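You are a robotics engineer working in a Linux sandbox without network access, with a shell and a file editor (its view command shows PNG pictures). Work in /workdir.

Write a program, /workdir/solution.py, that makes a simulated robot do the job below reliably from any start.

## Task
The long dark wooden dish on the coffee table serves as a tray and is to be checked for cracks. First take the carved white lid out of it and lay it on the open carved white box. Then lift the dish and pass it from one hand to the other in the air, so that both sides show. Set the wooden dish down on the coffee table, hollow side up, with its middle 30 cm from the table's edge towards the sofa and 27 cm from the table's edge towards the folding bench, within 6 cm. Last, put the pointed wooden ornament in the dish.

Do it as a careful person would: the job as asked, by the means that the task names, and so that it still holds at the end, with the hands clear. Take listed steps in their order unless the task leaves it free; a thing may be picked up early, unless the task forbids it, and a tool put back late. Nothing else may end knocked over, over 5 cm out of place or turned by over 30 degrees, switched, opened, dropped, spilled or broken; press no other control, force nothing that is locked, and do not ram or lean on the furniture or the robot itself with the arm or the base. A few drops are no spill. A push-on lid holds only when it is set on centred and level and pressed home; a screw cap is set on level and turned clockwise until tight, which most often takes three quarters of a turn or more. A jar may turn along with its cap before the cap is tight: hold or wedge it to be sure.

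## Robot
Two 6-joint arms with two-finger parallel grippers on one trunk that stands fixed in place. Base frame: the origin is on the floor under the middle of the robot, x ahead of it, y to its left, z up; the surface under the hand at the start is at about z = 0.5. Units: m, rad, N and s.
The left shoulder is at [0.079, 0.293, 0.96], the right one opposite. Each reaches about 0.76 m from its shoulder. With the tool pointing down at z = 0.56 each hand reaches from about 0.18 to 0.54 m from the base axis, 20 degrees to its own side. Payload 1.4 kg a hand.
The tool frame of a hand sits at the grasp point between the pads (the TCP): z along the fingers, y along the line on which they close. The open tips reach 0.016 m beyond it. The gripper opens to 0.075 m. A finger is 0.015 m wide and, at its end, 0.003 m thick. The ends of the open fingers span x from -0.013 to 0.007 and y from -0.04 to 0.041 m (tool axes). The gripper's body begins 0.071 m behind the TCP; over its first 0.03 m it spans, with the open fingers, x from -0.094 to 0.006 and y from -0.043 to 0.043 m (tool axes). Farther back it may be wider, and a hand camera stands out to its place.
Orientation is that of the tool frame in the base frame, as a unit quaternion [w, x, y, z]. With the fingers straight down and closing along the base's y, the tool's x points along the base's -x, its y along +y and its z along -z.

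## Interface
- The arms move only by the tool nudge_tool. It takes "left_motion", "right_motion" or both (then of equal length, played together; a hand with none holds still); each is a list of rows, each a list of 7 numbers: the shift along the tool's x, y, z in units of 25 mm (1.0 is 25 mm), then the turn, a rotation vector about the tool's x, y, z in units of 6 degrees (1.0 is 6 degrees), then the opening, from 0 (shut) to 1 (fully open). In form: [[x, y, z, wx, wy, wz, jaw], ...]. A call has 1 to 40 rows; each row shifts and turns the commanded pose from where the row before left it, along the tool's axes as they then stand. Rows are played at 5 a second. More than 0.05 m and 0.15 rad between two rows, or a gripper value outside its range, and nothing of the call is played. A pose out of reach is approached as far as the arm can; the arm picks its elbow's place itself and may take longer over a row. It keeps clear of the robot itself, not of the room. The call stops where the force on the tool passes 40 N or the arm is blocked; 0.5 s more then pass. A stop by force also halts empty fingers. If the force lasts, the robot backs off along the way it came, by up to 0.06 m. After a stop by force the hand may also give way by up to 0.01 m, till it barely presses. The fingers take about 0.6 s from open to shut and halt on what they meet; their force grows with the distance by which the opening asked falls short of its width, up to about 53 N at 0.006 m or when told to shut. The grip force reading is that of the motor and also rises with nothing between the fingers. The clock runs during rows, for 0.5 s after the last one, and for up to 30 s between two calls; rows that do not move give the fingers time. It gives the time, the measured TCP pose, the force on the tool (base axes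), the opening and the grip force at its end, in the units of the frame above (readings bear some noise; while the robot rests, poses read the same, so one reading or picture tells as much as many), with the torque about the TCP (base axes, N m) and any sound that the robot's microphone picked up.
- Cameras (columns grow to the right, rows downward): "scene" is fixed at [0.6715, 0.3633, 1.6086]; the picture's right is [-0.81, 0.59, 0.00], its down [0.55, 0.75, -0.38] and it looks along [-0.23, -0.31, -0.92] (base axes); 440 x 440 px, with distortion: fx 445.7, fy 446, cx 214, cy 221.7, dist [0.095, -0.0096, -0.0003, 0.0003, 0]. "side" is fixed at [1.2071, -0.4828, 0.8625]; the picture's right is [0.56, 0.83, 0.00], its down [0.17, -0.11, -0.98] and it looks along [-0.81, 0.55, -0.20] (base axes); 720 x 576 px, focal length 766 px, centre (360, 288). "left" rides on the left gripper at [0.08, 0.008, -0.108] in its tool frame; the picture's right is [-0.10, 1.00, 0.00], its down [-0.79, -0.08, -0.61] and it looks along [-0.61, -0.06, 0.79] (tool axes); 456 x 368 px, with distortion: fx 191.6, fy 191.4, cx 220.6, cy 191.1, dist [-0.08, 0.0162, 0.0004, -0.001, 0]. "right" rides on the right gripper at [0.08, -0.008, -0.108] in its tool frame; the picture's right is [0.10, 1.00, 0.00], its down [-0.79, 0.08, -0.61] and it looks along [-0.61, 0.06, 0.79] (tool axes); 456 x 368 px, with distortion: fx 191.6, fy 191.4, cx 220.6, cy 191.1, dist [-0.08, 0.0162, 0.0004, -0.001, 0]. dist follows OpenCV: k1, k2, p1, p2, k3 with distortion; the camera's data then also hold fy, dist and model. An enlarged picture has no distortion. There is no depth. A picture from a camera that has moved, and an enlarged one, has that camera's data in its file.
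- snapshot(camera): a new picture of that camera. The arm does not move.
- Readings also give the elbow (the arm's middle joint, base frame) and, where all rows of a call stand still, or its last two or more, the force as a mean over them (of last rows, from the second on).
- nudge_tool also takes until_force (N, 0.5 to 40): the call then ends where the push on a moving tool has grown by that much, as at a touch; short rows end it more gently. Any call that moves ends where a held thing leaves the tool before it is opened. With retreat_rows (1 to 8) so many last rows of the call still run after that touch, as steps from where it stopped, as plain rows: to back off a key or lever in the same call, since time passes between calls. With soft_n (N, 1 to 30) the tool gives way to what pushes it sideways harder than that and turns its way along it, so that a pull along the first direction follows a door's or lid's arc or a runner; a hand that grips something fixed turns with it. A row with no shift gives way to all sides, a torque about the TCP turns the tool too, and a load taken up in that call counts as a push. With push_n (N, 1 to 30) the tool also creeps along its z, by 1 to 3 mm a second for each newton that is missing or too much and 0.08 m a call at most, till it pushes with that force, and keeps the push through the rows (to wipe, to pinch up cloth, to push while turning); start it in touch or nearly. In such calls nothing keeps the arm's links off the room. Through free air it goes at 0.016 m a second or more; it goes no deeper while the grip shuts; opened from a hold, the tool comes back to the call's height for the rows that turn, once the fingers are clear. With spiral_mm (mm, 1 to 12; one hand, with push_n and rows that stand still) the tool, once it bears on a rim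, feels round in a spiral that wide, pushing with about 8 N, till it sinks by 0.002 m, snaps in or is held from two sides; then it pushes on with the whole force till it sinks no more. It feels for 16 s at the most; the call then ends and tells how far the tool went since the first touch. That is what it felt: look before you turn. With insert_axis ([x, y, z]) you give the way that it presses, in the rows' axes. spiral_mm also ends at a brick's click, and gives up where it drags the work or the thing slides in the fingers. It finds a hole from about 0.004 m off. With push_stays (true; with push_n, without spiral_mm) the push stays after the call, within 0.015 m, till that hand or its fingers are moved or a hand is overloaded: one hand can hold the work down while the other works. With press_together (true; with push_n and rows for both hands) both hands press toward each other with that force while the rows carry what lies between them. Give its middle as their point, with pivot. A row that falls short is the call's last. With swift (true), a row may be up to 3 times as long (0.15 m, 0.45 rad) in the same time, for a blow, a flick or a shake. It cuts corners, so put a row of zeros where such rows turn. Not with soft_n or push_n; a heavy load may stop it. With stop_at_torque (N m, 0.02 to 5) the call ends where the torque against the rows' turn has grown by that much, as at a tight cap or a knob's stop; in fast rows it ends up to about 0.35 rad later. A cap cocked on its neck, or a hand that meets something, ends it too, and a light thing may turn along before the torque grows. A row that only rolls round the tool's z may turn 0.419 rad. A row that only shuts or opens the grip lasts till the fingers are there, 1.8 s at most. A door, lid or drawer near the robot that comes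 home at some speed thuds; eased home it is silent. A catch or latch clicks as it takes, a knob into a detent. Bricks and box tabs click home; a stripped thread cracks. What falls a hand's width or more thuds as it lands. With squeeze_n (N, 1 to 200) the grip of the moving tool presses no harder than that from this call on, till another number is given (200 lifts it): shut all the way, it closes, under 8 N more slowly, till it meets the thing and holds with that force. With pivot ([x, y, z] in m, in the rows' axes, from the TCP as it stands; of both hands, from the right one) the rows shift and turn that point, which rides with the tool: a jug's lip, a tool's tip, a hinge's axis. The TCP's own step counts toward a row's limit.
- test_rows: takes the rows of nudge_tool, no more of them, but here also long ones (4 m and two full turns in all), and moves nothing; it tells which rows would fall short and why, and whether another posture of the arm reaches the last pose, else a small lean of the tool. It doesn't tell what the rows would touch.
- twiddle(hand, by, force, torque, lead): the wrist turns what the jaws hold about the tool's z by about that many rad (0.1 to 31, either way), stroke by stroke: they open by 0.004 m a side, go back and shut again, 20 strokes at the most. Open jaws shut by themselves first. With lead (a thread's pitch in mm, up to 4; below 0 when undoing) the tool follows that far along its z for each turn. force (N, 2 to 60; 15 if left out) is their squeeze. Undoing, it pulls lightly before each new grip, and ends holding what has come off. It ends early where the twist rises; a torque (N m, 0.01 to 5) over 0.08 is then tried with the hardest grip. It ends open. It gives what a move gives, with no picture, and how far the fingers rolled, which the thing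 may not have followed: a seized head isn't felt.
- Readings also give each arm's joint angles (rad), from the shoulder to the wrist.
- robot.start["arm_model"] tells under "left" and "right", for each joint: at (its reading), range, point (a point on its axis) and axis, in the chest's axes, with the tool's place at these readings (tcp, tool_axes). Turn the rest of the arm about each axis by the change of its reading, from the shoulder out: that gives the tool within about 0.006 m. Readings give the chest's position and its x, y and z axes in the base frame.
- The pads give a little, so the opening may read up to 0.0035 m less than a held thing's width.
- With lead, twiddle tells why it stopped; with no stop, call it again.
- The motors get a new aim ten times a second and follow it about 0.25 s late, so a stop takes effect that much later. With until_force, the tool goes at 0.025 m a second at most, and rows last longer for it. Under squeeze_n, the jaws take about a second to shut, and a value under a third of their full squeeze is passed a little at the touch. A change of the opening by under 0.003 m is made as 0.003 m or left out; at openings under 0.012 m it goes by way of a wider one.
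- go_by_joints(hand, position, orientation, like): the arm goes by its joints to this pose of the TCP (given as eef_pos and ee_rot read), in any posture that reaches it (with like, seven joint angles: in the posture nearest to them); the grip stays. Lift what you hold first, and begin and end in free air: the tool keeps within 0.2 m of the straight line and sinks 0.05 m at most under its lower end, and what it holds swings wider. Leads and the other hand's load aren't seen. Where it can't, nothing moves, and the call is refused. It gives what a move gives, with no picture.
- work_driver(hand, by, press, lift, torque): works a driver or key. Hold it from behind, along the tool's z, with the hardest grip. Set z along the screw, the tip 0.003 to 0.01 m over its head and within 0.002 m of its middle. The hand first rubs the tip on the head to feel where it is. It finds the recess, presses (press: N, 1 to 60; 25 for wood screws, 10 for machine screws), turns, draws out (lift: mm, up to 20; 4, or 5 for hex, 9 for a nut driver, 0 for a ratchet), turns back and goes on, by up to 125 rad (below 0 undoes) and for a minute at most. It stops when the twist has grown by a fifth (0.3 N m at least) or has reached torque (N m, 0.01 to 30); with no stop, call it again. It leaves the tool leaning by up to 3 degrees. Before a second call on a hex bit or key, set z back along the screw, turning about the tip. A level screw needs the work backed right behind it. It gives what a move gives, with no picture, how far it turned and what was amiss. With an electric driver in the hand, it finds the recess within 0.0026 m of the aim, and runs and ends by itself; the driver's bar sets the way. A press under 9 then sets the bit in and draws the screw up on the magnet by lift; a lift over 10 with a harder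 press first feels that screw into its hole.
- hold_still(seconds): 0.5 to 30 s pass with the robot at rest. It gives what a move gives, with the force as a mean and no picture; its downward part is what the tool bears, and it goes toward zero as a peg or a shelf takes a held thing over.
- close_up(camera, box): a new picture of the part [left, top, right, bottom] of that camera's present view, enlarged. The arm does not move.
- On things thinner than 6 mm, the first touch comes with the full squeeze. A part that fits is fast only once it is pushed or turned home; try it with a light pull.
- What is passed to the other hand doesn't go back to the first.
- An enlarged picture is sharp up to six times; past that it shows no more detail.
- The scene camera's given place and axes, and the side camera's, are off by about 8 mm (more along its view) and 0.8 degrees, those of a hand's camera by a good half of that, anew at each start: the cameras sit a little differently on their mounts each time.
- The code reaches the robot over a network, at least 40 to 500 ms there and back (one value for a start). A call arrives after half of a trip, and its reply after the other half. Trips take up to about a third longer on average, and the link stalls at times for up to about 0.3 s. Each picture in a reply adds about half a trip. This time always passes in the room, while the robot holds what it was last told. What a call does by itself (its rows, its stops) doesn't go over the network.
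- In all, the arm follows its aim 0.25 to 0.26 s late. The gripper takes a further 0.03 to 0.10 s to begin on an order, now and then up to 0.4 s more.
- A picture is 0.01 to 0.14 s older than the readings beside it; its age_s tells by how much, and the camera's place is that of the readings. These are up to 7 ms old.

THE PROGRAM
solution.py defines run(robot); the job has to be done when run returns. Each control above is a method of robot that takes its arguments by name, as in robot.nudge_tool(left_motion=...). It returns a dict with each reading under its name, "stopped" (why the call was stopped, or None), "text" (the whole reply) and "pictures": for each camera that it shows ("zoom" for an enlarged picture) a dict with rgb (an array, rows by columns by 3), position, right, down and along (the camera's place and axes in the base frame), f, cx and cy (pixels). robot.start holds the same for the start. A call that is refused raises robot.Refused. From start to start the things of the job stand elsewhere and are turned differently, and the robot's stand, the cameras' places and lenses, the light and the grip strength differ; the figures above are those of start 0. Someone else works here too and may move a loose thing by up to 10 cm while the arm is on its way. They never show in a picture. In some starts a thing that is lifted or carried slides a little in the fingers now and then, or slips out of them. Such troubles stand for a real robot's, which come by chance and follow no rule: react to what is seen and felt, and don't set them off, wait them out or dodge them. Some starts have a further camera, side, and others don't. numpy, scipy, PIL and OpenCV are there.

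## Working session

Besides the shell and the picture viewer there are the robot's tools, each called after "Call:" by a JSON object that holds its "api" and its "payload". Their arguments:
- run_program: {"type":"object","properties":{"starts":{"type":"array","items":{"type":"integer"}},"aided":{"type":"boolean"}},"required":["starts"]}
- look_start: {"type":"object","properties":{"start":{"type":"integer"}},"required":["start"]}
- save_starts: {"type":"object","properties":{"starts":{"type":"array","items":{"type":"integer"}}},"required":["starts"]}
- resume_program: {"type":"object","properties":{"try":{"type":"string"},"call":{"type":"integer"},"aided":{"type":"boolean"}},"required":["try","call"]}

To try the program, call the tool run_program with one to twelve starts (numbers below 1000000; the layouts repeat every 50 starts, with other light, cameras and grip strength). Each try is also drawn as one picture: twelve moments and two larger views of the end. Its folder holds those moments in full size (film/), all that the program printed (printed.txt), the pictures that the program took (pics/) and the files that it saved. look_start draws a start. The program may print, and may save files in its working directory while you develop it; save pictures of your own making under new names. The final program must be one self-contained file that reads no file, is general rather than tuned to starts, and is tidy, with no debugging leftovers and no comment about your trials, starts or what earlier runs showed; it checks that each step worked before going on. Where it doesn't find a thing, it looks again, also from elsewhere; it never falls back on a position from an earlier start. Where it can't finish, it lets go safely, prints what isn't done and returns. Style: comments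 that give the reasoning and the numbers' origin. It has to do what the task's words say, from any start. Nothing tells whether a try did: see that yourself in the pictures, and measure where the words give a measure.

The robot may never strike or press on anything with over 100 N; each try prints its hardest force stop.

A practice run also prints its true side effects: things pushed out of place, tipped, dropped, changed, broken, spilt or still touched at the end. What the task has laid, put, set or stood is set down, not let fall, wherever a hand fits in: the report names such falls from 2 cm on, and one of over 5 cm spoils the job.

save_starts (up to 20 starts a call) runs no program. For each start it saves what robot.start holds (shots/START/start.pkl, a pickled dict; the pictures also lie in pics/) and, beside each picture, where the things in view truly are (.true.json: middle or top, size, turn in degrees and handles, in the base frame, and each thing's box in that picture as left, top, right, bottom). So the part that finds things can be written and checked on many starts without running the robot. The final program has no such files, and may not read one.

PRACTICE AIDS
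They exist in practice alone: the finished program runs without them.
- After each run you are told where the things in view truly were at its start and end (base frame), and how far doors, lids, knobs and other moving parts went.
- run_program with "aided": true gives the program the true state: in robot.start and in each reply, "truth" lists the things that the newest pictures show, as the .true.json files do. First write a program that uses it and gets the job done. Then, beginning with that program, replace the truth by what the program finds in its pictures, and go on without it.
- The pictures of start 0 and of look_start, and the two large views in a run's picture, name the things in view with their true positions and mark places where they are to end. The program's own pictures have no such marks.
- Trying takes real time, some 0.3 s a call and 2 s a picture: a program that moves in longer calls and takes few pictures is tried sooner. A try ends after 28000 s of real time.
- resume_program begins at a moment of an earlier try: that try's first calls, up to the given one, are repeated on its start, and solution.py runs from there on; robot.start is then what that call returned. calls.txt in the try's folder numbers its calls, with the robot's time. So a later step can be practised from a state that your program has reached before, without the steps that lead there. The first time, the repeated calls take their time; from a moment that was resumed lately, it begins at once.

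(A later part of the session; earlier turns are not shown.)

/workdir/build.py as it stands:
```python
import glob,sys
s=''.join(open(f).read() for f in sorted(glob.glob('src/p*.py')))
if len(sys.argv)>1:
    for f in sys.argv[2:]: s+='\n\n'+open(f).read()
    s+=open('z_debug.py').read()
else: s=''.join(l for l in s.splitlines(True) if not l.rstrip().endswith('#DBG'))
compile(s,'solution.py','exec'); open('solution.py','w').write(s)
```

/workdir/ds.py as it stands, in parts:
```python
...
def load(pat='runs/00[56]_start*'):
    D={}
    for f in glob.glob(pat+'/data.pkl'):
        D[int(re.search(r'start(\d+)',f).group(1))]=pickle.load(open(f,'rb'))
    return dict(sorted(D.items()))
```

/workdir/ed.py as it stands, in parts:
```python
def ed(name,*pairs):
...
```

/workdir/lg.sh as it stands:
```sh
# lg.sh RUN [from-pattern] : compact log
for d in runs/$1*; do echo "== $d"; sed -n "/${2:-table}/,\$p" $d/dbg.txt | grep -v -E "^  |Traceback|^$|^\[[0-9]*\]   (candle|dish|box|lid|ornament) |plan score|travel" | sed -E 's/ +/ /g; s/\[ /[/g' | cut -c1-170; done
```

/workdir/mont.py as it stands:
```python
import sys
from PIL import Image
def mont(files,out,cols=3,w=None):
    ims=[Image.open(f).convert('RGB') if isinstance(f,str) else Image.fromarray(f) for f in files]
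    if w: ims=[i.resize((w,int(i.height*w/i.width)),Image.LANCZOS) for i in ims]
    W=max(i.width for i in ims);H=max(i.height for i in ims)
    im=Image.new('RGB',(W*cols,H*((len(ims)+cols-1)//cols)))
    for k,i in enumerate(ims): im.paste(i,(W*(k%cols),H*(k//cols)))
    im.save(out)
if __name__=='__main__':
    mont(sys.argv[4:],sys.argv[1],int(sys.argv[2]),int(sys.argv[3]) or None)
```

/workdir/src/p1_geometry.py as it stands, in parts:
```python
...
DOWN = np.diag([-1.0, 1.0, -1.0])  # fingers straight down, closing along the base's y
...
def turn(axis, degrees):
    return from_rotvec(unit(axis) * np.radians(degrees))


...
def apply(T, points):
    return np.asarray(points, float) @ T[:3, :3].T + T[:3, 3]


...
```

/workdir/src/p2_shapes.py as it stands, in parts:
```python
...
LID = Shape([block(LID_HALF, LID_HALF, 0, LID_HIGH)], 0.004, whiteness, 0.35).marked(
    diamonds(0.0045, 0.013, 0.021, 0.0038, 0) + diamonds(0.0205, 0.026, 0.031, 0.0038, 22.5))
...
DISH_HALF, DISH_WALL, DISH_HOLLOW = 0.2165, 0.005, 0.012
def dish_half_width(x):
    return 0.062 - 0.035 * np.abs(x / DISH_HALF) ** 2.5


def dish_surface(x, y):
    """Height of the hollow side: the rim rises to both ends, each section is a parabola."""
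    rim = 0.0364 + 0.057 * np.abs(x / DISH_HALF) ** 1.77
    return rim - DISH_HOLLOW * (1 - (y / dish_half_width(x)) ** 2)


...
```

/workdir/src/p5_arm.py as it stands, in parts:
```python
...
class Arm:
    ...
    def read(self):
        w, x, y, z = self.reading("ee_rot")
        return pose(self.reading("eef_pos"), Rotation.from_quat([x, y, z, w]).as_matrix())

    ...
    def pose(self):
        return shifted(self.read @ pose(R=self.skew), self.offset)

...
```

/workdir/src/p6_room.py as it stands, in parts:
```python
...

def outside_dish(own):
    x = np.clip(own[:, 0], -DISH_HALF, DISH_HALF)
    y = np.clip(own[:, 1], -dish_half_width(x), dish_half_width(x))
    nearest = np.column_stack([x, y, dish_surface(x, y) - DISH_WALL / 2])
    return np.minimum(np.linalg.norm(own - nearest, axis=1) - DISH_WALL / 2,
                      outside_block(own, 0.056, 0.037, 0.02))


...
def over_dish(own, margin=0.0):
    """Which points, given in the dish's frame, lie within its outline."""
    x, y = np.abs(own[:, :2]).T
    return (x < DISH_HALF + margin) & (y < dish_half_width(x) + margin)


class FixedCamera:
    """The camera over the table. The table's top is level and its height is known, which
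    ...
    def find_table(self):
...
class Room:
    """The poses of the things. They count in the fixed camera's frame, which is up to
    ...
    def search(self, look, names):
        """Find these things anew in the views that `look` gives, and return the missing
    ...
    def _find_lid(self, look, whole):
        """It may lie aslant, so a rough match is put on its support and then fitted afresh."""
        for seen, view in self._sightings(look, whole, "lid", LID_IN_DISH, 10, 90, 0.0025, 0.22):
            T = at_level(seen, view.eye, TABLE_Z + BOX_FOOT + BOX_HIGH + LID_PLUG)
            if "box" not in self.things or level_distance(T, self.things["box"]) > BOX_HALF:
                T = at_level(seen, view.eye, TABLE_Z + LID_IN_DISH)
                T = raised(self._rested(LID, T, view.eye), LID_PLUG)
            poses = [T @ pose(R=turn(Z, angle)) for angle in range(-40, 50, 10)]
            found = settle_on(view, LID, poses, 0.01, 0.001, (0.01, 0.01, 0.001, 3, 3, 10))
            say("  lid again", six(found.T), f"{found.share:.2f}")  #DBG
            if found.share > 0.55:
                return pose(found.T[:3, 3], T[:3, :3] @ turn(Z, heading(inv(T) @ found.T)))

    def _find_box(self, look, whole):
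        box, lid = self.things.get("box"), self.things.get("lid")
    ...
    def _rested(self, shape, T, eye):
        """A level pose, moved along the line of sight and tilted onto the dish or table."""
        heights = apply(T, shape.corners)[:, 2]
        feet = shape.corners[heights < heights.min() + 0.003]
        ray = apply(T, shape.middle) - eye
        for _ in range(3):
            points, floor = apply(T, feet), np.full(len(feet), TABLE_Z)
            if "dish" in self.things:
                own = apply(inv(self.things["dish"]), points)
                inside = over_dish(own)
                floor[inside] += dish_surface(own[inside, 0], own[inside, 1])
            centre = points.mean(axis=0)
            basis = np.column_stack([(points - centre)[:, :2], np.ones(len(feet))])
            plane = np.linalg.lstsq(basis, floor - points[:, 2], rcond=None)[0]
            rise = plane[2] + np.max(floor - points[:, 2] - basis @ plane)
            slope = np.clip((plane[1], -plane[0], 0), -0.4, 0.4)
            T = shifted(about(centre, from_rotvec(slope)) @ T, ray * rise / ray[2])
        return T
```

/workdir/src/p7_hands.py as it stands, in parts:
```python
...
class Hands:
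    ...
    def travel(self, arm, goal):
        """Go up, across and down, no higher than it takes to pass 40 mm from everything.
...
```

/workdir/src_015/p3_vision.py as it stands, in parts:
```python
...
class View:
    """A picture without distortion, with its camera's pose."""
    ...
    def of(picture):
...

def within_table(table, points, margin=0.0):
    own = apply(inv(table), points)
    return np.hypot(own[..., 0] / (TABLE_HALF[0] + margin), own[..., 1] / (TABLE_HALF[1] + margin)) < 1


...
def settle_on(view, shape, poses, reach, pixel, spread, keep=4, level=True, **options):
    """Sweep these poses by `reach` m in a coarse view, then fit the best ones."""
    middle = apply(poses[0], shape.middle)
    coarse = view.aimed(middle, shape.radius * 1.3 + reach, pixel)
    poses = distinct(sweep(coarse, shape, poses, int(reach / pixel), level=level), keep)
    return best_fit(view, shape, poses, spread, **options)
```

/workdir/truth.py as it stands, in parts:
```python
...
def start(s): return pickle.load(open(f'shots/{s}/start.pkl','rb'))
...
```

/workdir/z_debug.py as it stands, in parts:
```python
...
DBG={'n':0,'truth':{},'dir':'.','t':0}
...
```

```bash
cd /workdir && bash lg.sh 019 | tail -n 90 | cut -c1-160; ls runs/019_start3 | head -80 | tr '\n' ' '
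```

```text
== runs/019_start3
[4] table [442.6 63.2 505.1 0. 0. -1.8] 0.65
[11] room candle [371. -138. 500.] 1 | dish [503. -237. 500.] 60 | box [403. -8. 529.] 11 | ornament [586. 157. 499.] -92 | MISSING lid
[13] left sees table [5.2 -2.2 -3.2] [-10.3 10.7 -6.6] 0.81 82
[17] room candle [371. -138. 500.] 1 | dish [503. -237. 500.] 60 | box [403. -8. 529.] 11 | ornament [586. 157. 499.] -92 | MISSING lid
[20] right sees table [0.9 -1.4 -2.4] [-13.3 33.8 7. ] 0.81 81
[24] room candle [371. -138. 500.] 1 | dish [503. -237. 500.] 60 | box [403. -8. 529.] 11 | ornament [586. 157. 499.] -92 | MISSING lid
[25] SETBACK not found: lid
[32] room candle [371. -138. 500.] 1 | dish [503. -237. 500.] 60 | box [403. -8. 529.] 11 | ornament [586. 157. 499.] -92 | MISSING lid
[34] left sees table [5.1 -2.2 -3.2] [-10.5 11. -6.8] 0.80 82
[38] room candle [371. -138. 500.] 1 | dish [503. -237. 500.] 60 | box [403. -8. 529.] 11 | ornament [586. 157. 499.] -92 | MISSING lid
[41] right sees table [0.9 -1.4 -2.6] [-13.2 34.2 8. ] 0.80 76
[45] room candle [371. -138. 500.] 1 | dish [503. -237. 500.] 60 | box [403. -8. 529.] 11 | ornament [586. 157. 499.] -92 | MISSING lid
[46] SETBACK not found: lid
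[53] room candle [372. -138. 500.] -2 | dish [503. -237. 500.] 60 | box [403. -8. 529.] 11 | ornament [586. 157. 499.] -92 | MISSING lid
[55] left sees table [5.1 -2.1 -3.2] [-10.7 11.4 -7. ] 0.80 81
[59] room candle [372. -138. 500.] -2 | dish [503. -237. 500.] 60 | box [403. -8. 529.] 11 | ornament [586. 157. 499.] -92 | MISSING lid
[62] right sees table [1. -1.4 -2.5] [-12.4 33.1 7.3] 0.79 76
[66] room candle [372. -138. 500.] -2 | dish [503. -237. 500.] 60 | box [403. -8. 529.] 11 | ornament [586. 157. 499.] -92 | MISSING lid
[67] SETBACK not found: lid
[74] room candle [372. -139. 500.] -0 | dish [503. -237. 500.] 60 | box [403. -8. 529.] 11 | ornament [586. 157. 499.] -92 | MISSING lid
[76] left sees table [5.2 -2.1 -3.2] [-11.1 11.4 -7.2] 0.79 81
[80] room candle [372. -139. 500.] -0 | dish [503. -237. 500.] 60 | box [403. -8. 529.] 11 | ornament [586. 157. 499.] -92 | MISSING lid
[83] right sees table [0.9 -1.4 -2.5] [-12.9 33.2 6.8] 0.79 76
[87] room candle [372. -139. 500.] -0 | dish [503. -237. 500.] 60 | box [403. -8. 529.] 11 | ornament [586. 157. 499.] -92 | MISSING lid
[88] SETBACK not found: lid
[95] room candle [372. -138. 500.] -1 | dish [503. -237. 500.] 60 | box [403. -8. 529.] 11 | ornament [586. 157. 499.] -92 | MISSING lid
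[97] left sees table [5. -2.1 -3.1] [-10.2 11.2 -6.8] 0.78 81
[101] room candle [372. -138. 500.] -1 | dish [503. -237. 500.] 60 | box [403. -8. 529.] 11 | ornament [586. 157. 499.] -92 | MISSING lid
[104] right sees table [1. -1.4 -2.6] [-13.3 34.4 7.5] 0.80 76
[108] room candle [372. -138. 500.] -1 | dish [503. -237. 500.] 60 | box [403. -8. 529.] 11 | ornament [586. 157. 499.] -92 | MISSING lid
[109] SETBACK not found: lid
[116] room candle [372. -138. 500.] 6 | dish [503. -237. 500.] 60 | box [403. -8. 529.] 11 | ornament [586. 157. 499.] -92 | MISSING lid
[118] left sees table [5.2 -2.2 -3.2] [-10.9 11.4 -7. ] 0.81 82
[122] room candle [372. -138. 500.] 6 | dish [503. -237. 500.] 60 | box [403. -8. 529.] 11 | ornament [586. 157. 499.] -92 | MISSING lid
[125] right sees table [1. -1.4 -2.5] [-12.7 33.2 7.1] 0.80 75
[129] room candle [372. -138. 500.] 6 | dish [503. -237. 500.] 60 | box [403. -8. 529.] 11 | ornament [586. 157. 499.] -92 | MISSING lid
[130] SETBACK not found: lid
[137] room candle [372. -138. 500.] -2 | dish [503. -237. 500.] 60 | box [403. -8. 529.] 11 | ornament [586. 157. 499.] -92 | MISSING lid
[139] left sees table [5.2 -2.2 -3.2] [-10.5 10.6 -6.5] 0.80 82
[143] room candle [372. -138. 500.] -2 | dish [503. -237. 500.] 60 | box [403. -8. 529.] 11 | ornament [586. 157. 499.] -92 | MISSING lid
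[146] right sees table [1.1 -1.3 -2.4] [-12.8 34. 8. ] 0.77 75
[150] room candle [372. -138. 500.] -2 | dish [503. -237. 500.] 60 | box [403. -8. 529.] 11 | ornament [586. 157. 499.] -92 | MISSING lid
[151] SETBACK not found: lid
[158] room candle [372. -139. 500.] 4 | dish [503. -237. 500.] 60 | box [403. -8. 529.] 11 | ornament [586. 157. 499.] -92 | MISSING lid
[160] left sees table [5.2 -2.3 -3.2] [-9.9 11.3 -6.9] 0.80 81
[164] room candle [372. -139. 500.] 4 | dish [503. -237. 500.] 60 | box [403. -8. 529.] 11 | ornament [586. 157. 499.] -92 | MISSING lid
[167] right sees table [0.9 -1.4 -2.5] [-13.6 33.1 6.8] 0.80 76
[169] room candle [372. -139. 500.] 4 | dish [503. -237. 500.] 60 | box [403. -8. 529.] 11 | ornament [586. 157. 499.] -92 | lid [474. -245. 534.] 81 lean 6 | 
[170] STEP lay_lid
[173] right sees lid [6.6 8.2 -1.7] [-12.8 26.5 -3.2] 0.94 200
[173] offset [-0.7 -15. 6.3] skew [5. -9.3 -2. ]
[173] lid tilt 18
[175] right sees lid [0.3 0.3 -0.8] [-9.9 3.3 0.9] 0.92 200
[175] offset [9.1 -18.1 5.4] skew [5.1 -9.6 -2.9]
[177] at lid [-4.3 1.6 -4. 0.1 -0. 0. ]
[178] gap 0.0673 52.0
[180] right holds [7.4 0.4 3.2 0.8 -0.4 -0.5] 0.91 181 0.0673
[181] STOPPED stopped in row 9 (right hand): the held thing left the tool; the commanded pose is now the measured one
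[181] TEXT ['heard: thud']
[181] SETBACK the right arm was stopped: stopped in row 9 (right hand): the held thing left the tool; the commanded pose is now the measured one
[189] room candle [372. -138. 500.] 6 | dish [502. -237. 500.] 60 | box [403. -8. 529.] 11 | ornament [586. 157. 499.] -92 | lid [512. -269. 534.] 51 lean 20 | 
[189] STEP lay_lid
[192] right sees lid [1.4 -4.5 2.5] [-7.5 16. -9.6] 0.35 200
[192] SETBACK the lid is not seen where it was
[199] room candle [372. -138. 500.] -2 | dish [501. -237. 500.] 60 | box [403. -8. 529.] 11 | ornament [586. 157. 499.] -92 | lid [512. -269. 534.] 51 lean 20 |
[199] STEP lay_lid
[202] right sees lid [2.4 -5.1 3.6] [-5.9 18. -13.5] 0.34 200
[202] SETBACK the lid is not seen where it was
[209] room candle [372. -139. 500.] 5 | dish [501. -237. 500.] 60 | box [403. -8. 529.] 11 | ornament [586. 157. 499.] -92 | lid [512. -269. 534.] 51 lean 20 | 
[209] STEP lay_lid
[212] right sees lid [1.1 -3.8 2.5] [-7.7 15.8 -9.1] 0.34 200
[212] SETBACK the lid is not seen where it was
[219] room candle [372. -138. 500.] 6 | dish [501. -237. 500.] 60 | box [403. -8. 529.] 11 | ornament [586. 157. 499.] -92 | lid [512. -269. 534.] 51 lean 20 | 
[219] STEP lay_lid
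[222] right sees lid [0.9 -4. 2.5] [-7.3 15.8 -8.9] 0.33 200
[222] SETBACK the lid is not seen where it was
[229] room candle [372. -138. 500.] 1 | dish [501. -237. 500.] 60 | box [403. -8. 529.] 11 | ornament [586. 157. 499.] -92 | lid [512. -269. 534.] 51 lean 20 | 
[229] STEP lay_lid
[232] right sees lid [1. -3.6 2.4] [-7.2 15.8 -9. ] 0.34 200
[232] SETBACK the lid is not seen where it was
[239] room candle [372. -138. 500.] -1 | dish [501. -237. 500.] 60 | box [403. -8. 529.] 11 | ornament [586. 157. 499.] -92 | lid [512. -269. 534.] 51 lean 20 |
[239] STEP lay_lid
[242] right sees lid [0.9 -4.1 2.1] [-8.2 14.2 -7.7] 0.34 200
[242] SETBACK the lid is not seen where it was
[242] end time [315.8]
calls.txt d002_fingers.jpg d003_fingers.jpg d011_findornament.jpg d013_table.jpg d020_table.jpg d032_findornament.jpg d034_table.jpg d041_table.jpg d053_findornament.jpg d055_table.jpg d062_table.jpg d074_findornament.jpg d076_table.jpg d083_table.jpg d095_findornament.jpg d097_table.jpg d104_table.jpg d116_findornament.jpg d118_table.jpg d125_table.jpg d137_findornament.jpg d139_table.jpg d146_table.jpg d158_findornament.jpg d160_table.jpg d167_table.jpg d173_lid.jpg d175_lid.jpg d180_heldlid.jpg d189_findornament.jpg d192_lid.jpg d199_findornament.jpg d202_lid.jpg d209_findornament.jpg d212_lid.jpg d219_findornament.jpg d222_lid.jpg d229_findornament.jpg d232_lid.jpg d239_findornament.jpg d242_lid.jpg dbg.txt film film.png pics printed.txt rec.pkl solution.py views.pkl 
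```

```bash
cd /workdir && python mont.py v/a.png 3 456 runs/019_start3/d173_lid.jpg runs/019_start3/d175_lid.jpg runs/019_start3/d180_heldlid.jpg runs/019_start3/d192_lid.jpg runs/019_start3/d013_table.jpg runs/019_start3/d020_table.jpg && ls -la v/a.png && cat dev.py && grep -E "^\[(9|10|11|187|188|189)\]" runs/019_start3/dbg.txt | cut -c1-150
```

```text
-rw-r--r-- 1 agent agent 1453399 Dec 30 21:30 v/a.png
import pickle,glob,mont,re,time,sys
for f in sorted(glob.glob('src/p[1-4]*.py')): exec(open(f).read())
np.set_printoptions(precision=4,suppress=True,linewidth=170)
def toolview(l):
    v=View.of(l[2]); p,R=l[3][l[1]]; return View(v.rgb,inv(pose(p,R))@v.camera,v.K,v.valid)
def draw(v,shape,T,im=None,col=(0,255,0),gain=1.5):
    im=np.clip(v.rgb*gain,0,255).astype(np.uint8) if im is None else im
    for p in outline(v,shape,T)[1]: cv2.circle(im,tuple(np.round(p*8).astype(int)),6,col,-1,shift=3)
    return im
def six(T): return np.r_[T[:3,3]*1000,np.degrees(to_rotvec(T[:3,:3]))].round(1)
def true_pose(t):
    c=t['centre']; z=t['foot_top_z'][0]
    if t['name']=='carved lid': z=t['foot_top_z'][1]-LID_HIGH
    return on_table(c[0],c[1],z,t['yaw'])
def views(pat,tag):
    out=[]
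    for f in sorted(glob.glob(pat+'/views.pkl')):
        out+=[(f.split('/')[-2]+f':{n}',View(rgb.astype(np.float32),c,K,va),T,g) for n,t,rgb,c,K,va,T,g in pickle.load(open(f,'rb')) if t==tag]
    return out
def pic(v,shape,T,text=''):
    im=draw(v,shape,T,gain=110/max(v.rgb.mean(),30)); cv2.putText(im,text,(4,16),0,0.55,(255,255,0),1); return im
[9]   lid [ 344.2 -174.4  532.7    0.     0.    88.8] 0.07
[10]   box [403.3  -7.9 531.9  -0.5   0.   10.9] 0.94
[11]   ornament [586.1 157.  499.3  -0.   -0.8 -91.8] [0.77 0.2  0.16]
[11] room candle [ 371. -138.  500.] 1 | dish [ 503. -237.  500.] 60 | box [403.  -8. 529.] 11 | ornament [586. 157. 499.] -92 | MISSING lid
[11] plan score 0.24
[11] left travel False 0 0
[187]   lid [ 512.7 -268.   534.    -0.7    0.2   52.1] 0.62
[187]   lid again [ 511.8 -269.3  534.4   -8.3   16.4   50.3] 0.67
[188]   box [403.3  -7.8 531.9  -0.4  -0.   10.9] 0.94
[189]   ornament [586.3 156.9 499.   -0.   -0.8 -92.1] [0.78 0.19 0.2 ]
[189] room candle [ 372. -138.  500.] 6 | dish [ 502. -237.  500.] 60 | box [403.  -8. 529.] 11 | ornament [586. 157. 499.] -92 | lid [ 512. -269.  53
[189] STEP lay_lid
[189] plan score 0.36
```

View /workdir/v/a.png

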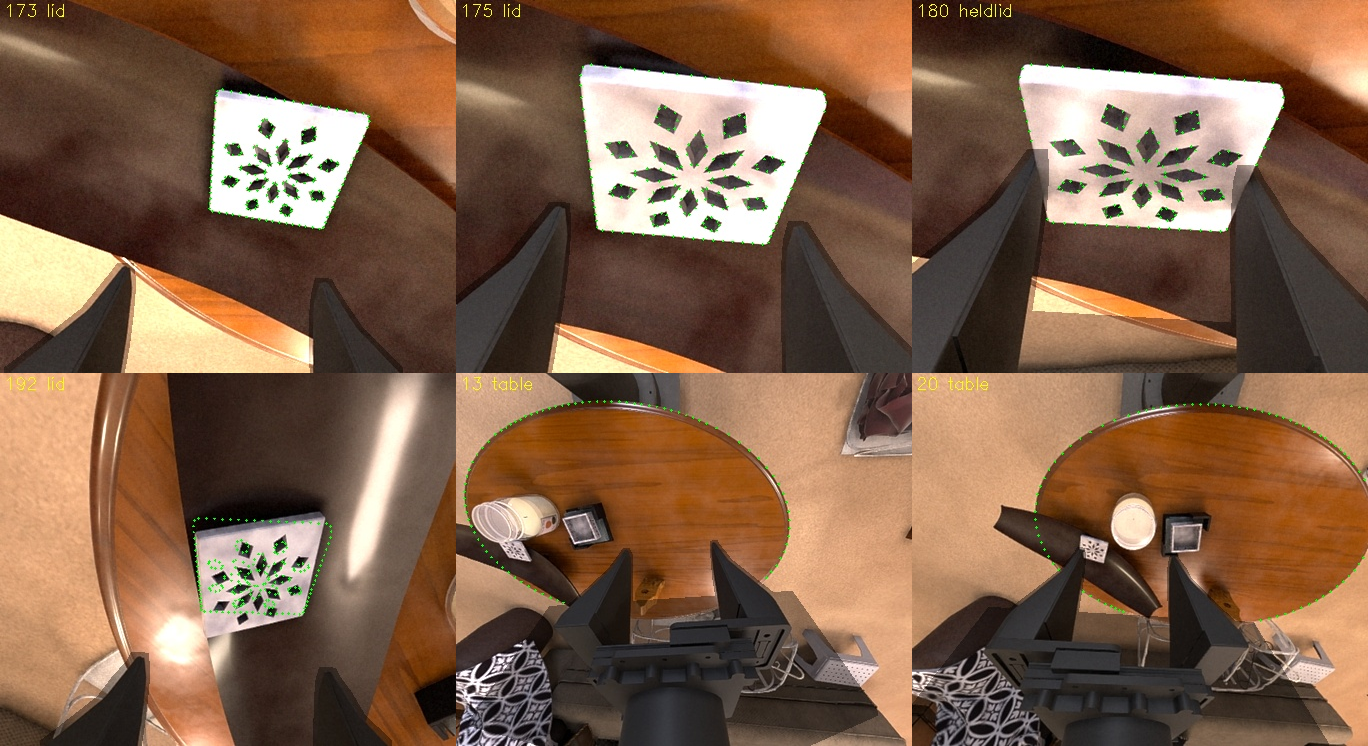

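```bash
cd /workdir && sed -n '200,212p' runs/019_start3/calls.txt | cut -c1-200; ls runs | tr '\n' ' '; grep -l "left the tool" runs/*/dbg.txt; cat x1.py; python - <<'E'
import pickle,numpy as np
L=pickle.load(open('runs/019_start3/rec.pkl','rb'))
for n in range(176,184):
    name,k,r=L[n]
    print(n,name,{a:(len(b) if hasattr(b,'__len__') else b) for a,b in k.items()},r.get('time'),r.get('right_eef_pos'),r.get('right_finger_gap'),r.get('right_grip_force'))
print(L[181][2]['text'][:600])
print(np.round(L[181][1]['right_motion'],2))
E
```

```text
200 203.9 s nudge_tool
201 203.9 s close_up
202 205.6 s nudge_tool
203 206.9 s nudge_tool
204 208.4 s nudge_tool
205 210.8 s nudge_tool
206 210.8 s close_up
207 214.5 s nudge_tool
208 215.3 s nudge_tool
209 218.8 s nudge_tool
210 222.5 s nudge_tool
211 222.5 s snapshot
212 222.7 s close_up
003_start0 004_start0 005_start1 005_start3 005_start4 005_start8 006_start11 006_start12 006_start18 006_start20 006_start21 006_start24 006_start27 006_start30 007_start0 007_start18 007_start3 007_start30 008_start13 008_start14 008_start2 008_start25 008_start35 008_start36 008_start5 008_start6 008_start7 008_start9 009_start0 009_start7 010_start0 011_start0 011_start13 012_start0 013_start0 014_start0 014_start3 015_start0 015_start3 016_start3 017_start3 018_start0 018_start1 018_start20 018_start3 018_start36 018_start4 019_start3 runs/013_start0/dbg.txt
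runs/019_start3/dbg.txt
RESUME=('018_start3',False)
176 nudge_tool {'right_motion': 4} 205.6 [0.4626, -0.2265, 0.5552] 0.0749 0.1
177 nudge_tool {'right_motion': 4} 206.9 [0.4668, -0.2251, 0.5461] 0.0745 0.1
178 nudge_tool {'right_motion': 1} 208.4 [0.4681, -0.2249, 0.5461] 0.0673 52.0
179 nudge_tool {'right_motion': 9} 210.8 [0.4585, -0.227, 0.5753] 0.0673 52.1
180 close_up {'camera': 5, 'box': 4} None None None None
181 nudge_tool {'right_motion': 9} 214.5 [0.4545, -0.2265, 0.7044] 0.0 40.0
182 nudge_tool {'right_motion': 1} 215.3 [0.4545, -0.2265, 0.7045] 0.0 40.3
183 nudge_tool {'right_motion': 15} 218.8 [0.4384, -0.2226, 0.7708] 0.0 40.3
time: 214.5
left_eef_pos: [0.2, 0.5496, 0.8795]
left_ee_rot: [-0.153, -0.489, 0.854, -0.088]
left_wrist_force: [0.7, 0.5, -0.2]
left_wrist_torque: [-0.03, -0.01, -0.02]
left_finger_gap: 0.0749
left_grip_force: 0.0
left_joint angles: [-1.054, 0.62, 0.0, 1.538, 1.339, 1.574, -0.012]
left_elbow: [0.145, 0.4508, 1.175]
right_eef_pos: [0.4545, -0.2265, 0.7044]
right_ee_rot: [0.017, 0.099, 0.994, 0.031]
right_wrist_force: [1.2, -0.1, -0.7]
right_wrist_torque: [0.02, 0.01, 0.01]
right_finger_gap: 0.0
right_grip_force: 40.0
right_joint angles: [0.127, 0.974, 0.0, 1.539, 0.581, 1.518, 0.326]
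right_elbo
[[ 0.18 -0.05 -0.13  0.03  0.1   0.01  0.  ]
 [-0.01  0.03 -0.48  0.    0.    0.    0.  ]
 [-0.01  0.05 -0.69  0.    0.    0.    0.  ]
 [-0.02  0.05 -0.82  0.    0.    0.    0.  ]
 [-0.02  0.06 -0.86  0.    0.    0.    0.  ]
 [-0.02  0.05 -0.82  0.    0.    0.    0.  ]
 [-0.02  0.05 -0.69  0.    0.    0.    0.  ]
 [-0.01  0.03 -0.47 -0.   -0.   -0.    0.  ]
 [-0.02  0.02 -0.18 -0.   -0.01 -0.    0.  ]]
```

```bash
cd /workdir && cp solution.py sol_dev_backup.py && python - <<'E'
import pickle,numpy as np
L=pickle.load(open('runs/019_start3/rec.pkl','rb'))
rows=L[181][1]['right_motion']
open('solution.py','w').write(f'''
def run(robot):
    print(robot.start.get("right_finger_gap"))
    r=robot.nudge_tool(right_motion={rows!r})
    print(r["stopped"],r["right_finger_gap"],r["right_eef_pos"])
    r=robot.hold_still(seconds=3)
    print(r["stopped"],r["right_finger_gap"],r["right_eef_pos"])
    robot.snapshot(camera="right")
''')
E
```

```text
(no output)
```

Call:
{"api": "resume_program", "payload": {"try": "019_start3", "call": 206}}

```text
start 3: the program ran to its end; ended at 218 s after 3 calls; force stops 0; side effects: stone box lid was dropped, not set down; picture: runs/020_start3/film.png
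truly, at the start (base frame, m): carved lid middle [0.495, -0.225, 0.535], turned -90.0 degrees; carved box middle [0.395, 0.001, 0.541], turned -79.0 degrees; wooden dish middle [0.495, -0.225, 0.546], turned -120.0 degrees; coffee table top [0.42, 0.28, 0.5], turned -90.0 degrees; wooden ornament middle [0.577, 0.166, 0.571], turned -93.0 degrees; glass lid middle [0.364, -0.13, 0.628], turned -90.0 degrees; glass coaster middle [0.397, 0.001, 0.526], turned -80.0 degrees; glass coaster middle [0.397, 0.002, 0.521], turned -81.0 degrees; jar candle middle [0.364, -0.13, 0.562], turned 148.0 degrees; glass coaster middle [0.397, 0.001, 0.516], turned -80.0 degrees; glass coaster middle [0.397, 0.002, 0.511], turned -82.0 degrees; coaster stand middle [0.397, 0.002, 0.523], turned -81.0 degrees
truly, at the end (base frame, m): carved lid middle [0.473, -0.229, 0.536], turned -96.0 degrees; carved box middle [0.395, 0.001, 0.541], turned -79.0 degrees; wooden dish middle [0.494, -0.225, 0.546], turned -120.0 degrees; coffee table top [0.42, 0.28, 0.5], turned -90.0 degrees; wooden ornament middle [0.577, 0.166, 0.571], turned -93.0 degrees; glass lid middle [0.364, -0.13, 0.628], turned -90.0 degrees; jar candle middle [0.364, -0.13, 0.562], turned 148.0 degrees; glass coaster middle [0.397, 0.001, 0.526], turned -80.0 degrees; glass coaster middle [0.397, 0.002, 0.521], turned -81.0 degrees; glass coaster middle [0.397, 0.001, 0.516], turned -80.0 degrees; glass coaster middle [0.397, 0.002, 0.511], turned -82.0 degrees; coaster stand middle [0.397, 0.002, 0.523], turned -81.0 degrees
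0.0673
stopped in row 9 (right hand): the held thing left the tool; the commanded pose is now the measured one 0.0 [0.455, -0.2263, 0.7042]
None 0.0 [0.4549, -0.2263, 0.7042]
```

```bash
cd /workdir && grep -B6 -A2 "left the tool" runs/013_start0/dbg.txt | cut -c1-170 | head -30; python - <<'E'
import pickle,numpy as np
L=pickle.load(open('runs/013_start0/rec.pkl','rb'))
for n in range(1,len(L)):
    name,k,r=L[n]
    if name=='nudge_tool' and n>len(L)-8: print(n,name,{a:(len(b) if hasattr(b,'__len__') else b) for a,b in k.items()},r.get('time'),r.get('right_eef_pos'),r.get('right_finger_gap'),r.get('right_grip_force'),r['stopped'])
L=pickle.load(open('runs/019_start3/rec.pkl','rb'))
rows=L[181][1]['right_motion']
open('solution.py','w').write(f'''
def run(robot):
    rows={rows!r}
    robot.close_up(camera="right",box=[114,110,342,294])
    for k in range(0,9,2):
        r=robot.nudge_tool(right_motion=rows[k:k+2])
        print(r["stopped"],r["right_finger_gap"],r["right_eef_pos"],r["time"])
        robot.close_up(camera="right",box=[114,110,342,294])
    r=robot.hold_still(seconds=5)
    print(r["stopped"],r["right_finger_gap"],r["right_eef_pos"])
    robot.close_up(camera="right",box=[114,110,342,294])
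''')
E
```

```text
[16] right sees [ 0.2 -0.   0.5] [-1.1  3.   1.1] 0.93 200
[16]    offset [ -0.2 -10.5  -6. ] skew [ 2.6  2.7 -3.7]
[19] at grasp [-3.2  0.1  0.7 -0.1 -0.4  0.1]
[20] gap 0.0672 53.1
[22] right sees [-0.2  1.9 -0.4] [-3.1  0.6 -0.8] 0.92 174
[22] right travel 0.053 0.13 0.08
[23] STOPPED stopped in row 6 (right hand): the held thing left the tool; the commanded pose is now the measured one
[23] Traceback (most recent call last):
  File "solution.py", line 1109, in run
--
    ~~~~~~~~^^^
  File "solution.py", line 735, in move
    self._play(aims)
    ~~~~~~~~~~^^^^^^
  File "solution.py", line 750, in _play
    raise Setback(f"the {self.name} arm was stopped: {stopped}")
<run_path>.Setback: the right arm was stopped: stopped in row 6 (right hand): the held thing left the tool; the commanded pose is now the measured one

[23] end time [31.2]
17 nudge_tool {'right_motion': 4} 22.0 [0.5443, -0.1146, 0.5668] 0.075 0.1 None
18 nudge_tool {'right_motion': 2} 23.0 [0.5421, -0.1174, 0.5641] 0.075 0.1 None
19 nudge_tool {'right_motion': 4} 24.4 [0.5441, -0.1174, 0.552] 0.075 0.1 None
20 nudge_tool {'right_motion': 1} 26.0 [0.5442, -0.1167, 0.5521] 0.0672 53.1 None
21 nudge_tool {'right_motion': 9} 28.4 [0.5365, -0.1206, 0.5851] 0.0672 53.3 None
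23 nudge_tool {'right_motion': 9} 31.2 [0.5357, -0.1199, 0.6794] 0.0 40.2 stopped in row 6 (right hand): the held thing left the tool; the commanded pose is now the measured one
```

Call:
{"api": "resume_program", "payload": {"try": "019_start3", "call": 206}}

```text
start 3: the program ran to its end; ended at 221 s after 13 calls; force stops 0; side effects: stone box lid was dropped, not set down; picture: runs/021_start3/film.png
truly, at the start (base frame, m): carved lid middle [0.495, -0.225, 0.535], turned -90.0 degrees; carved box middle [0.395, 0.001, 0.541], turned -79.0 degrees; wooden dish middle [0.495, -0.225, 0.546], turned -120.0 degrees; coffee table top [0.42, 0.28, 0.5], turned -90.0 degrees; wooden ornament middle [0.577, 0.166, 0.571], turned -93.0 degrees; glass lid middle [0.364, -0.13, 0.628], turned -90.0 degrees; glass coaster middle [0.397, 0.001, 0.526], turned -80.0 degrees; glass coaster middle [0.397, 0.002, 0.521], turned -81.0 degrees; jar candle middle [0.364, -0.13, 0.562], turned 148.0 degrees; glass coaster middle [0.397, 0.001, 0.516], turned -80.0 degrees; glass coaster middle [0.397, 0.002, 0.511], turned -82.0 degrees; coaster stand middle [0.397, 0.002, 0.523], turned -81.0 degrees
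truly, at the end (base frame, m): carved lid middle [0.503, -0.257, 0.535], turned -127.0 degrees; carved box middle [0.395, 0.001, 0.541], turned -79.0 degrees; wooden dish middle [0.494, -0.225, 0.546], turned -120.0 degrees; coffee table top [0.42, 0.28, 0.5], turned -90.0 degrees; wooden ornament middle [0.577, 0.166, 0.571], turned -93.0 degrees; glass lid middle [0.364, -0.13, 0.628], turned -90.0 degrees; jar candle middle [0.364, -0.13, 0.562], turned 148.0 degrees; glass coaster middle [0.397, 0.001, 0.526], turned -80.0 degrees; glass coaster middle [0.397, 0.002, 0.521], turned -81.0 degrees; glass coaster middle [0.397, 0.001, 0.516], turned -80.0 degrees; glass coaster middle [0.397, 0.002, 0.511], turned -82.0 degrees; coaster stand middle [0.397, 0.002, 0.523], turned -81.0 degrees
None 0.0673 [0.4564, -0.2271, 0.5901] 211.9
None 0.0673 [0.4567, -0.2268, 0.6282] 212.9
None 0.0673 [0.4558, -0.2261, 0.671] 214.0
None 0.068 [0.4553, -0.2267, 0.6998] 215.0
stopped in row 1 (right hand): the held thing left the tool; the commanded pose is now the measured one 0.0 [0.454, -0.2277, 0.7008] 215.6
None 0.0 [0.454, -0.2275, 0.7005]
```

```bash
cd /workdir && ls runs/021_start3/pics | tail -n 16 | tr '\n' ' '; python mont.py v/a.png 4 340 $(ls runs/021_start3/pics/*zoom*.png | tail -n 7) && ls -la v/a.png; grep -h -A3 "gap 0.06" runs/018_start*/dbg.txt | grep travel
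```

```text
234_zoom.json 234_zoom.png 235_zoom.json 235_zoom.png 237_zoom.json 237_zoom.png 239_zoom.json 239_zoom.png 241_zoom.json 241_zoom.png 243_zoom.json 243_zoom.png 245_zoom.json 245_zoom.png 247_zoom.json 247_zoom.png -rw-r--r-- 1 agent agent 977799 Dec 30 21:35 v/a.png
[25] right travel True 0.13 0.08
[20] right travel True 0.13 0.08
[22] right travel True 0.13 0.08
[23] right travel True 0.13 0.08
[113] left travel True 0.04 0
[24] right travel True 0.13 0.08
```

View /workdir/v/a.png

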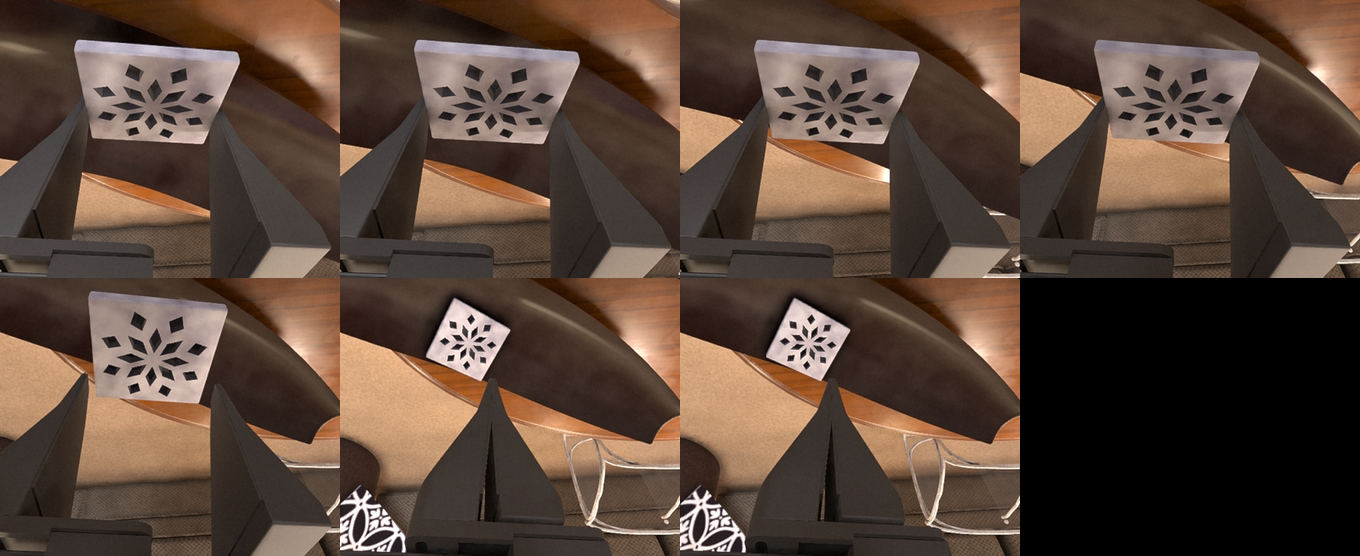

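```bash
cd /workdir && printf 'def run(robot):\n    robot.hold_still(seconds=1)\n' > solution.py
```

```text
(no output)
```

Call:
{"api": "resume_program", "payload": {"try": "019_start3", "call": 206}}

```text
start 3: the program ran to its end; ended at 212 s after 1 calls; force stops 0; side effects: stone box lid is still touched; picture: runs/022_start3/film.png
truly, at the start (base frame, m): carved lid middle [0.495, -0.225, 0.535], turned -90.0 degrees; carved box middle [0.395, 0.001, 0.541], turned -79.0 degrees; wooden dish middle [0.495, -0.225, 0.546], turned -120.0 degrees; coffee table top [0.42, 0.28, 0.5], turned -90.0 degrees; wooden ornament middle [0.577, 0.166, 0.571], turned -93.0 degrees; glass lid middle [0.364, -0.13, 0.628], turned -90.0 degrees; glass coaster middle [0.397, 0.001, 0.526], turned -80.0 degrees; glass coaster middle [0.397, 0.002, 0.521], turned -81.0 degrees; jar candle middle [0.364, -0.13, 0.562], turned 148.0 degrees; glass coaster middle [0.397, 0.001, 0.516], turned -80.0 degrees; glass coaster middle [0.397, 0.002, 0.511], turned -82.0 degrees; coaster stand middle [0.397, 0.002, 0.523], turned -81.0 degrees
truly, at the end (base frame, m): carved lid middle [0.45, -0.226, 0.563], turned -99.0 degrees; carved box middle [0.395, 0.001, 0.541], turned -79.0 degrees; wooden dish middle [0.495, -0.225, 0.546], turned -120.0 degrees; coffee table top [0.42, 0.28, 0.5], turned -90.0 degrees; wooden ornament middle [0.577, 0.166, 0.571], turned -93.0 degrees; jar candle middle [0.364, -0.13, 0.562], turned 148.0 degrees; glass lid middle [0.364, -0.13, 0.628], turned -90.0 degrees; glass coaster middle [0.397, 0.001, 0.526], turned -80.0 degrees; glass coaster middle [0.397, 0.002, 0.521], turned -81.0 degrees; glass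 coaster middle [0.397, 0.001, 0.516], turned -80.0 degrees; glass coaster middle [0.397, 0.002, 0.511], turned -82.0 degrees; coaster stand middle [0.397, 0.002, 0.523], turned -81.0 degrees
```

```bash
cd /workdir
cat ed.py; python - <<'E'
from ed import ed
ed('p6','''def outside_dish(own):
    x = np.clip(own[:, 0], -DISH_HALF, DISH_HALF)
    y = np.clip(own[:, 1], -dish_half_width(x), dish_half_width(x))
    nearest = np.column_stack([x, y, dish_surface(x, y) - DISH_WALL / 2])
    return np.minimum(np.linalg.norm(own - nearest, axis=1) - DISH_WALL / 2,
''','''def onto_dish(own):
    """The points of the dish's hollow side that lie nearest under or over these."""
    x = np.clip(own[:, 0], -DISH_HALF, DISH_HALF)
    y = np.clip(own[:, 1], -dish_half_width(x), dish_half_width(x))
    return np.column_stack([x, y, dish_surface(x, y)])


def outside_dish(own):
    return np.minimum(np.linalg.norm(own - onto_dish(own) + Z * DISH_WALL / 2, axis=1) - DISH_WALL / 2,
''',
'''                inside = over_dish(own)
                floor[inside] += dish_surface(own[inside, 0], own[inside, 1])
''','''                if over_dish(own.mean(axis=0, keepdims=True))[0]:
                    floor += onto_dish(own)[:, 2]
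''',
'''            poses = [T @ pose(R=turn(Z, angle)) for angle in range(-40, 50, 10)]
            found = settle_on(view, LID, poses, 0.01, 0.001, (0.01, 0.01, 0.001, 3, 3, 10))
''','''            poses = [T @ pose(R=turn(Z, angle)) for angle in range(-40, 50, 10)]
            found = settle_on(view, LID, poses, 0.01, 0.001, (0.01, 0.01, 0.001, 3, 3, 10))
            if found.share < 0.6:
                poses = [T @ pose(R=tilt @ turn(Z, angle)) for tilt in tilts(20) for angle in range(-40, 50, 10)]
                found = settle_on(view, LID, poses, 0.01, 0.001, (0.01, 0.01, 0.001, 8, 8, 10), keep=8)
                T = found.T
''')
ed('p3','''def within_table(''','''def tilts(angle):
    """No turn, and turns by an angle towards six sides."""
    return [np.eye(3)] + [turn(turn(Z, side) @ X, angle) for side in range(0, 360, 60)]


def within_table(''')
E
cat > t14.py <<'E'
# offline: scene close-ups of run 019 -> _find_lid
import pickle,sys
src=''.join(open(f).read() for f in sorted(__import__('glob').glob('src/p*.py')))
exec(src); exec(open('z_debug.py').read().split('class Recorder')[0]); DBG['dir']='v'
def say(*a): print(*a)
L=pickle.load(open('runs/019_start3/rec.pkl','rb'))
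for n in range(4,25): print(n,L[n][0],L[n][1] if L[n][0]!='nudge_tool' else '')
E
python t14.py
```

```text
def ed(name,*pairs):
    import glob
    p=glob.glob(f'/workdir/src/{name}*.py')[0] if not name.endswith('.py') else name
    s=open(p).read()
    for a,b in zip(pairs[::2],pairs[1::2]):
        assert s.count(a)==1,(s.count(a),a)
        s=s.replace(a,b)
    open(p,'w').write(s)
4 snapshot {'camera': 'scene'}
5 snapshot {'camera': 'scene'}
6 close_up {'camera': 'scene', 'box': [41, 111, 232, 301]}
7 close_up {'camera': 'scene', 'box': [110, 165, 183, 238]}
8 close_up {'camera': 'scene', 'box': [182, 209, 255, 282]}
9 close_up {'camera': 'scene', 'box': [156, 154, 229, 227]}
10 close_up {'camera': 'scene', 'box': [181, 209, 254, 282]}
11 close_up {'camera': 'scene', 'box': [156, 287, 259, 389]}
12 nudge_tool 
13 close_up {'camera': 'left', 'box': [0, 0, 456, 368]}
14 snapshot {'camera': 'left'}
15 close_up {'camera': 'left', 'box': [68, 112, 160, 186]}
16 close_up {'camera': 'left', 'box': [1, 137, 83, 204]}
17 close_up {'camera': 'left', 'box': [111, 0, 244, 107]}
18 nudge_tool 
19 nudge_tool 
20 close_up {'camera': 'right', 'box': [0, 0, 456, 368]}
21 snapshot {'camera': 'right'}
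22 close_up {'camera': 'right', 'box': [129, 133, 224, 209]}
23 close_up {'camera': 'right', 'box': [231, 119, 329, 198]}
24 close_up {'camera': 'right', 'box': [188, 0, 323, 109]}
```

```bash
cd /workdir && cat > t14.py <<'E'
# offline: scene close-ups of run 019 -> _find_lid
import pickle,sys,time
src=''.join(open(f).read() for f in sorted(__import__('glob').glob('src/p*.py')))
exec(src); exec(open('z_debug.py').read().split('class Recorder')[0]); DBG['dir']='v'
def say(*a): print(*a)
L=pickle.load(open('runs/019_start3/rec.pkl','rb'))
class FakeLink:
    def __init__(s,a,b): s.pics=[(k.get('box'),list(r['pictures'].values())[0]) for n,k,r in L[a:b] if n!='nudge_tool' and k['camera']=='scene']
    def picture(s,cam,box=None):
        if box is None: return View.of([p for b,p in s.pics if b is None][-1])
        b,p=min([(b,p) for b,p in s.pics if b is not None],key=lambda bp:np.abs(np.subtract(bp[0],box)).sum())
        return View.of(p)
for a,b in ((4,12),(25,33),(46,54),(184,190),(193,200)):
    cam=FixedCamera(FakeLink(a,b)); room=Room(); room.table=cam.find_table(); t=time.time()
    room.search(cam.look,['candle','dish','box','lid']); print(round(time.time()-t,1),'s')
E
python t14.py | grep -E "lid| s$" | cut -c1-190
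```

```text
  lid [ 467.7 -235.9  532.2    0.5    0.4   83. ] 0.57
  lid again [ 466.4 -234.9  534.2   12.5    8.7   80. ] 0.91
room candle [ 372. -138.  500.] 5 | dish [ 503. -237.  500.] 60 | box [403.  -8. 529.] 11 | lid [ 466. -235.  534.] 81 lean 9 | 
1.4 s
  lid [ 467.7 -235.9  532.3    0.5    0.4   82.9] 0.57
  lid again [ 466.4 -234.9  534.2   12.5    8.8   80. ] 0.91
room candle [ 373. -139.  500.] -11 | dish [ 503. -237.  500.] 60 | box [403.  -8. 529.] 11 | lid [ 466. -235.  534.] 81 lean 9 | 
1.3 s
  lid [ 467.7 -235.8  532.2    0.5    0.4   83.1] 0.57
  lid again [ 466.4 -234.8  534.2   12.5    8.7   80. ] 0.91
room candle [ 373. -139.  500.] -11 | dish [ 503. -237.  500.] 60 | box [403.  -8. 529.] 11 | lid [ 466. -235.  534.] 81 lean 9 | 
1.3 s
  lid [ 512.7 -268.   533.9   -0.7    0.2   52.1] 0.62
  lid again [ 513.9 -269.   535.1  -15.9   -3.5   54.1] 0.89
room candle [ 374. -139.  500.] -16 | dish [ 502. -237.  500.] 60 | box [403.  -8. 529.] 11 | lid [ 514. -269.  535.] 54 lean 10 | 
1.3 s
  lid [ 512.7 -268.   534.    -0.7    0.3   52. ] 0.63
  lid again [ 513.9 -269.1  535.1  -15.8   -3.3   54. ] 0.89
room candle [ 372. -139.  500.] 5 | dish [ 501. -237.  500.] 60 | box [403.  -8. 529.] 11 | lid [ 514. -269.  535.] 54 lean 10 | 
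1.4 s
```

```bash
cd /workdir && python - <<'E'
from ed import ed
ed('p7','''                over = apply(self.room.table, (-0.1, 0.2 * side, 0.33))
                self.travel(arm, pose(over, turn(Y, 10) @ DOWN))
''','''                over = apply(self.room.table, (-0.12, 0.2 * side, 0.35))
                self.travel(arm, pose(over, turn(Y, -8) @ DOWN))  # the table shows beside the fingers
''')
E
echo "RESUME=('018_start3',False)" > x1.py; python build.py dev x1.py
```

```text
(no output)
```

Call:
{"api": "resume_program", "payload": {"try": "021_start3", "call": 217}}

```text
start 3: the program ran to its end; ended at 416 s after 132 calls; force stops 0; side effects: none; picture: runs/023_start3/film.png
truly, at the start (base frame, m): carved lid middle [0.495, -0.225, 0.535], turned -90.0 degrees; carved box middle [0.395, 0.001, 0.541], turned -79.0 degrees; wooden dish middle [0.495, -0.225, 0.546], turned -120.0 degrees; coffee table top [0.42, 0.28, 0.5], turned -90.0 degrees; wooden ornament middle [0.577, 0.166, 0.571], turned -93.0 degrees; glass lid middle [0.364, -0.13, 0.628], turned -90.0 degrees; glass coaster middle [0.397, 0.001, 0.526], turned -80.0 degrees; glass coaster middle [0.397, 0.002, 0.521], turned -81.0 degrees; jar candle middle [0.364, -0.13, 0.562], turned 148.0 degrees; glass coaster middle [0.397, 0.001, 0.516], turned -80.0 degrees; glass coaster middle [0.397, 0.002, 0.511], turned -82.0 degrees; coaster stand middle [0.397, 0.002, 0.523], turned -81.0 degrees
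truly, at the end (base frame, m): carved lid middle [0.396, 0.008, 0.559], turned -169.0 degrees; carved box middle [0.395, 0.001, 0.541], turned -79.0 degrees; wooden dish middle [0.437, 0.268, 0.546], turned -150.0 degrees; coffee table top [0.42, 0.28, 0.5], turned -90.0 degrees; wooden ornament middle [0.44, 0.265, 0.6], turned -56.0 degrees
[]
```

```bash
cd /workdir; python build.py dev
```

```text
(no output)
```

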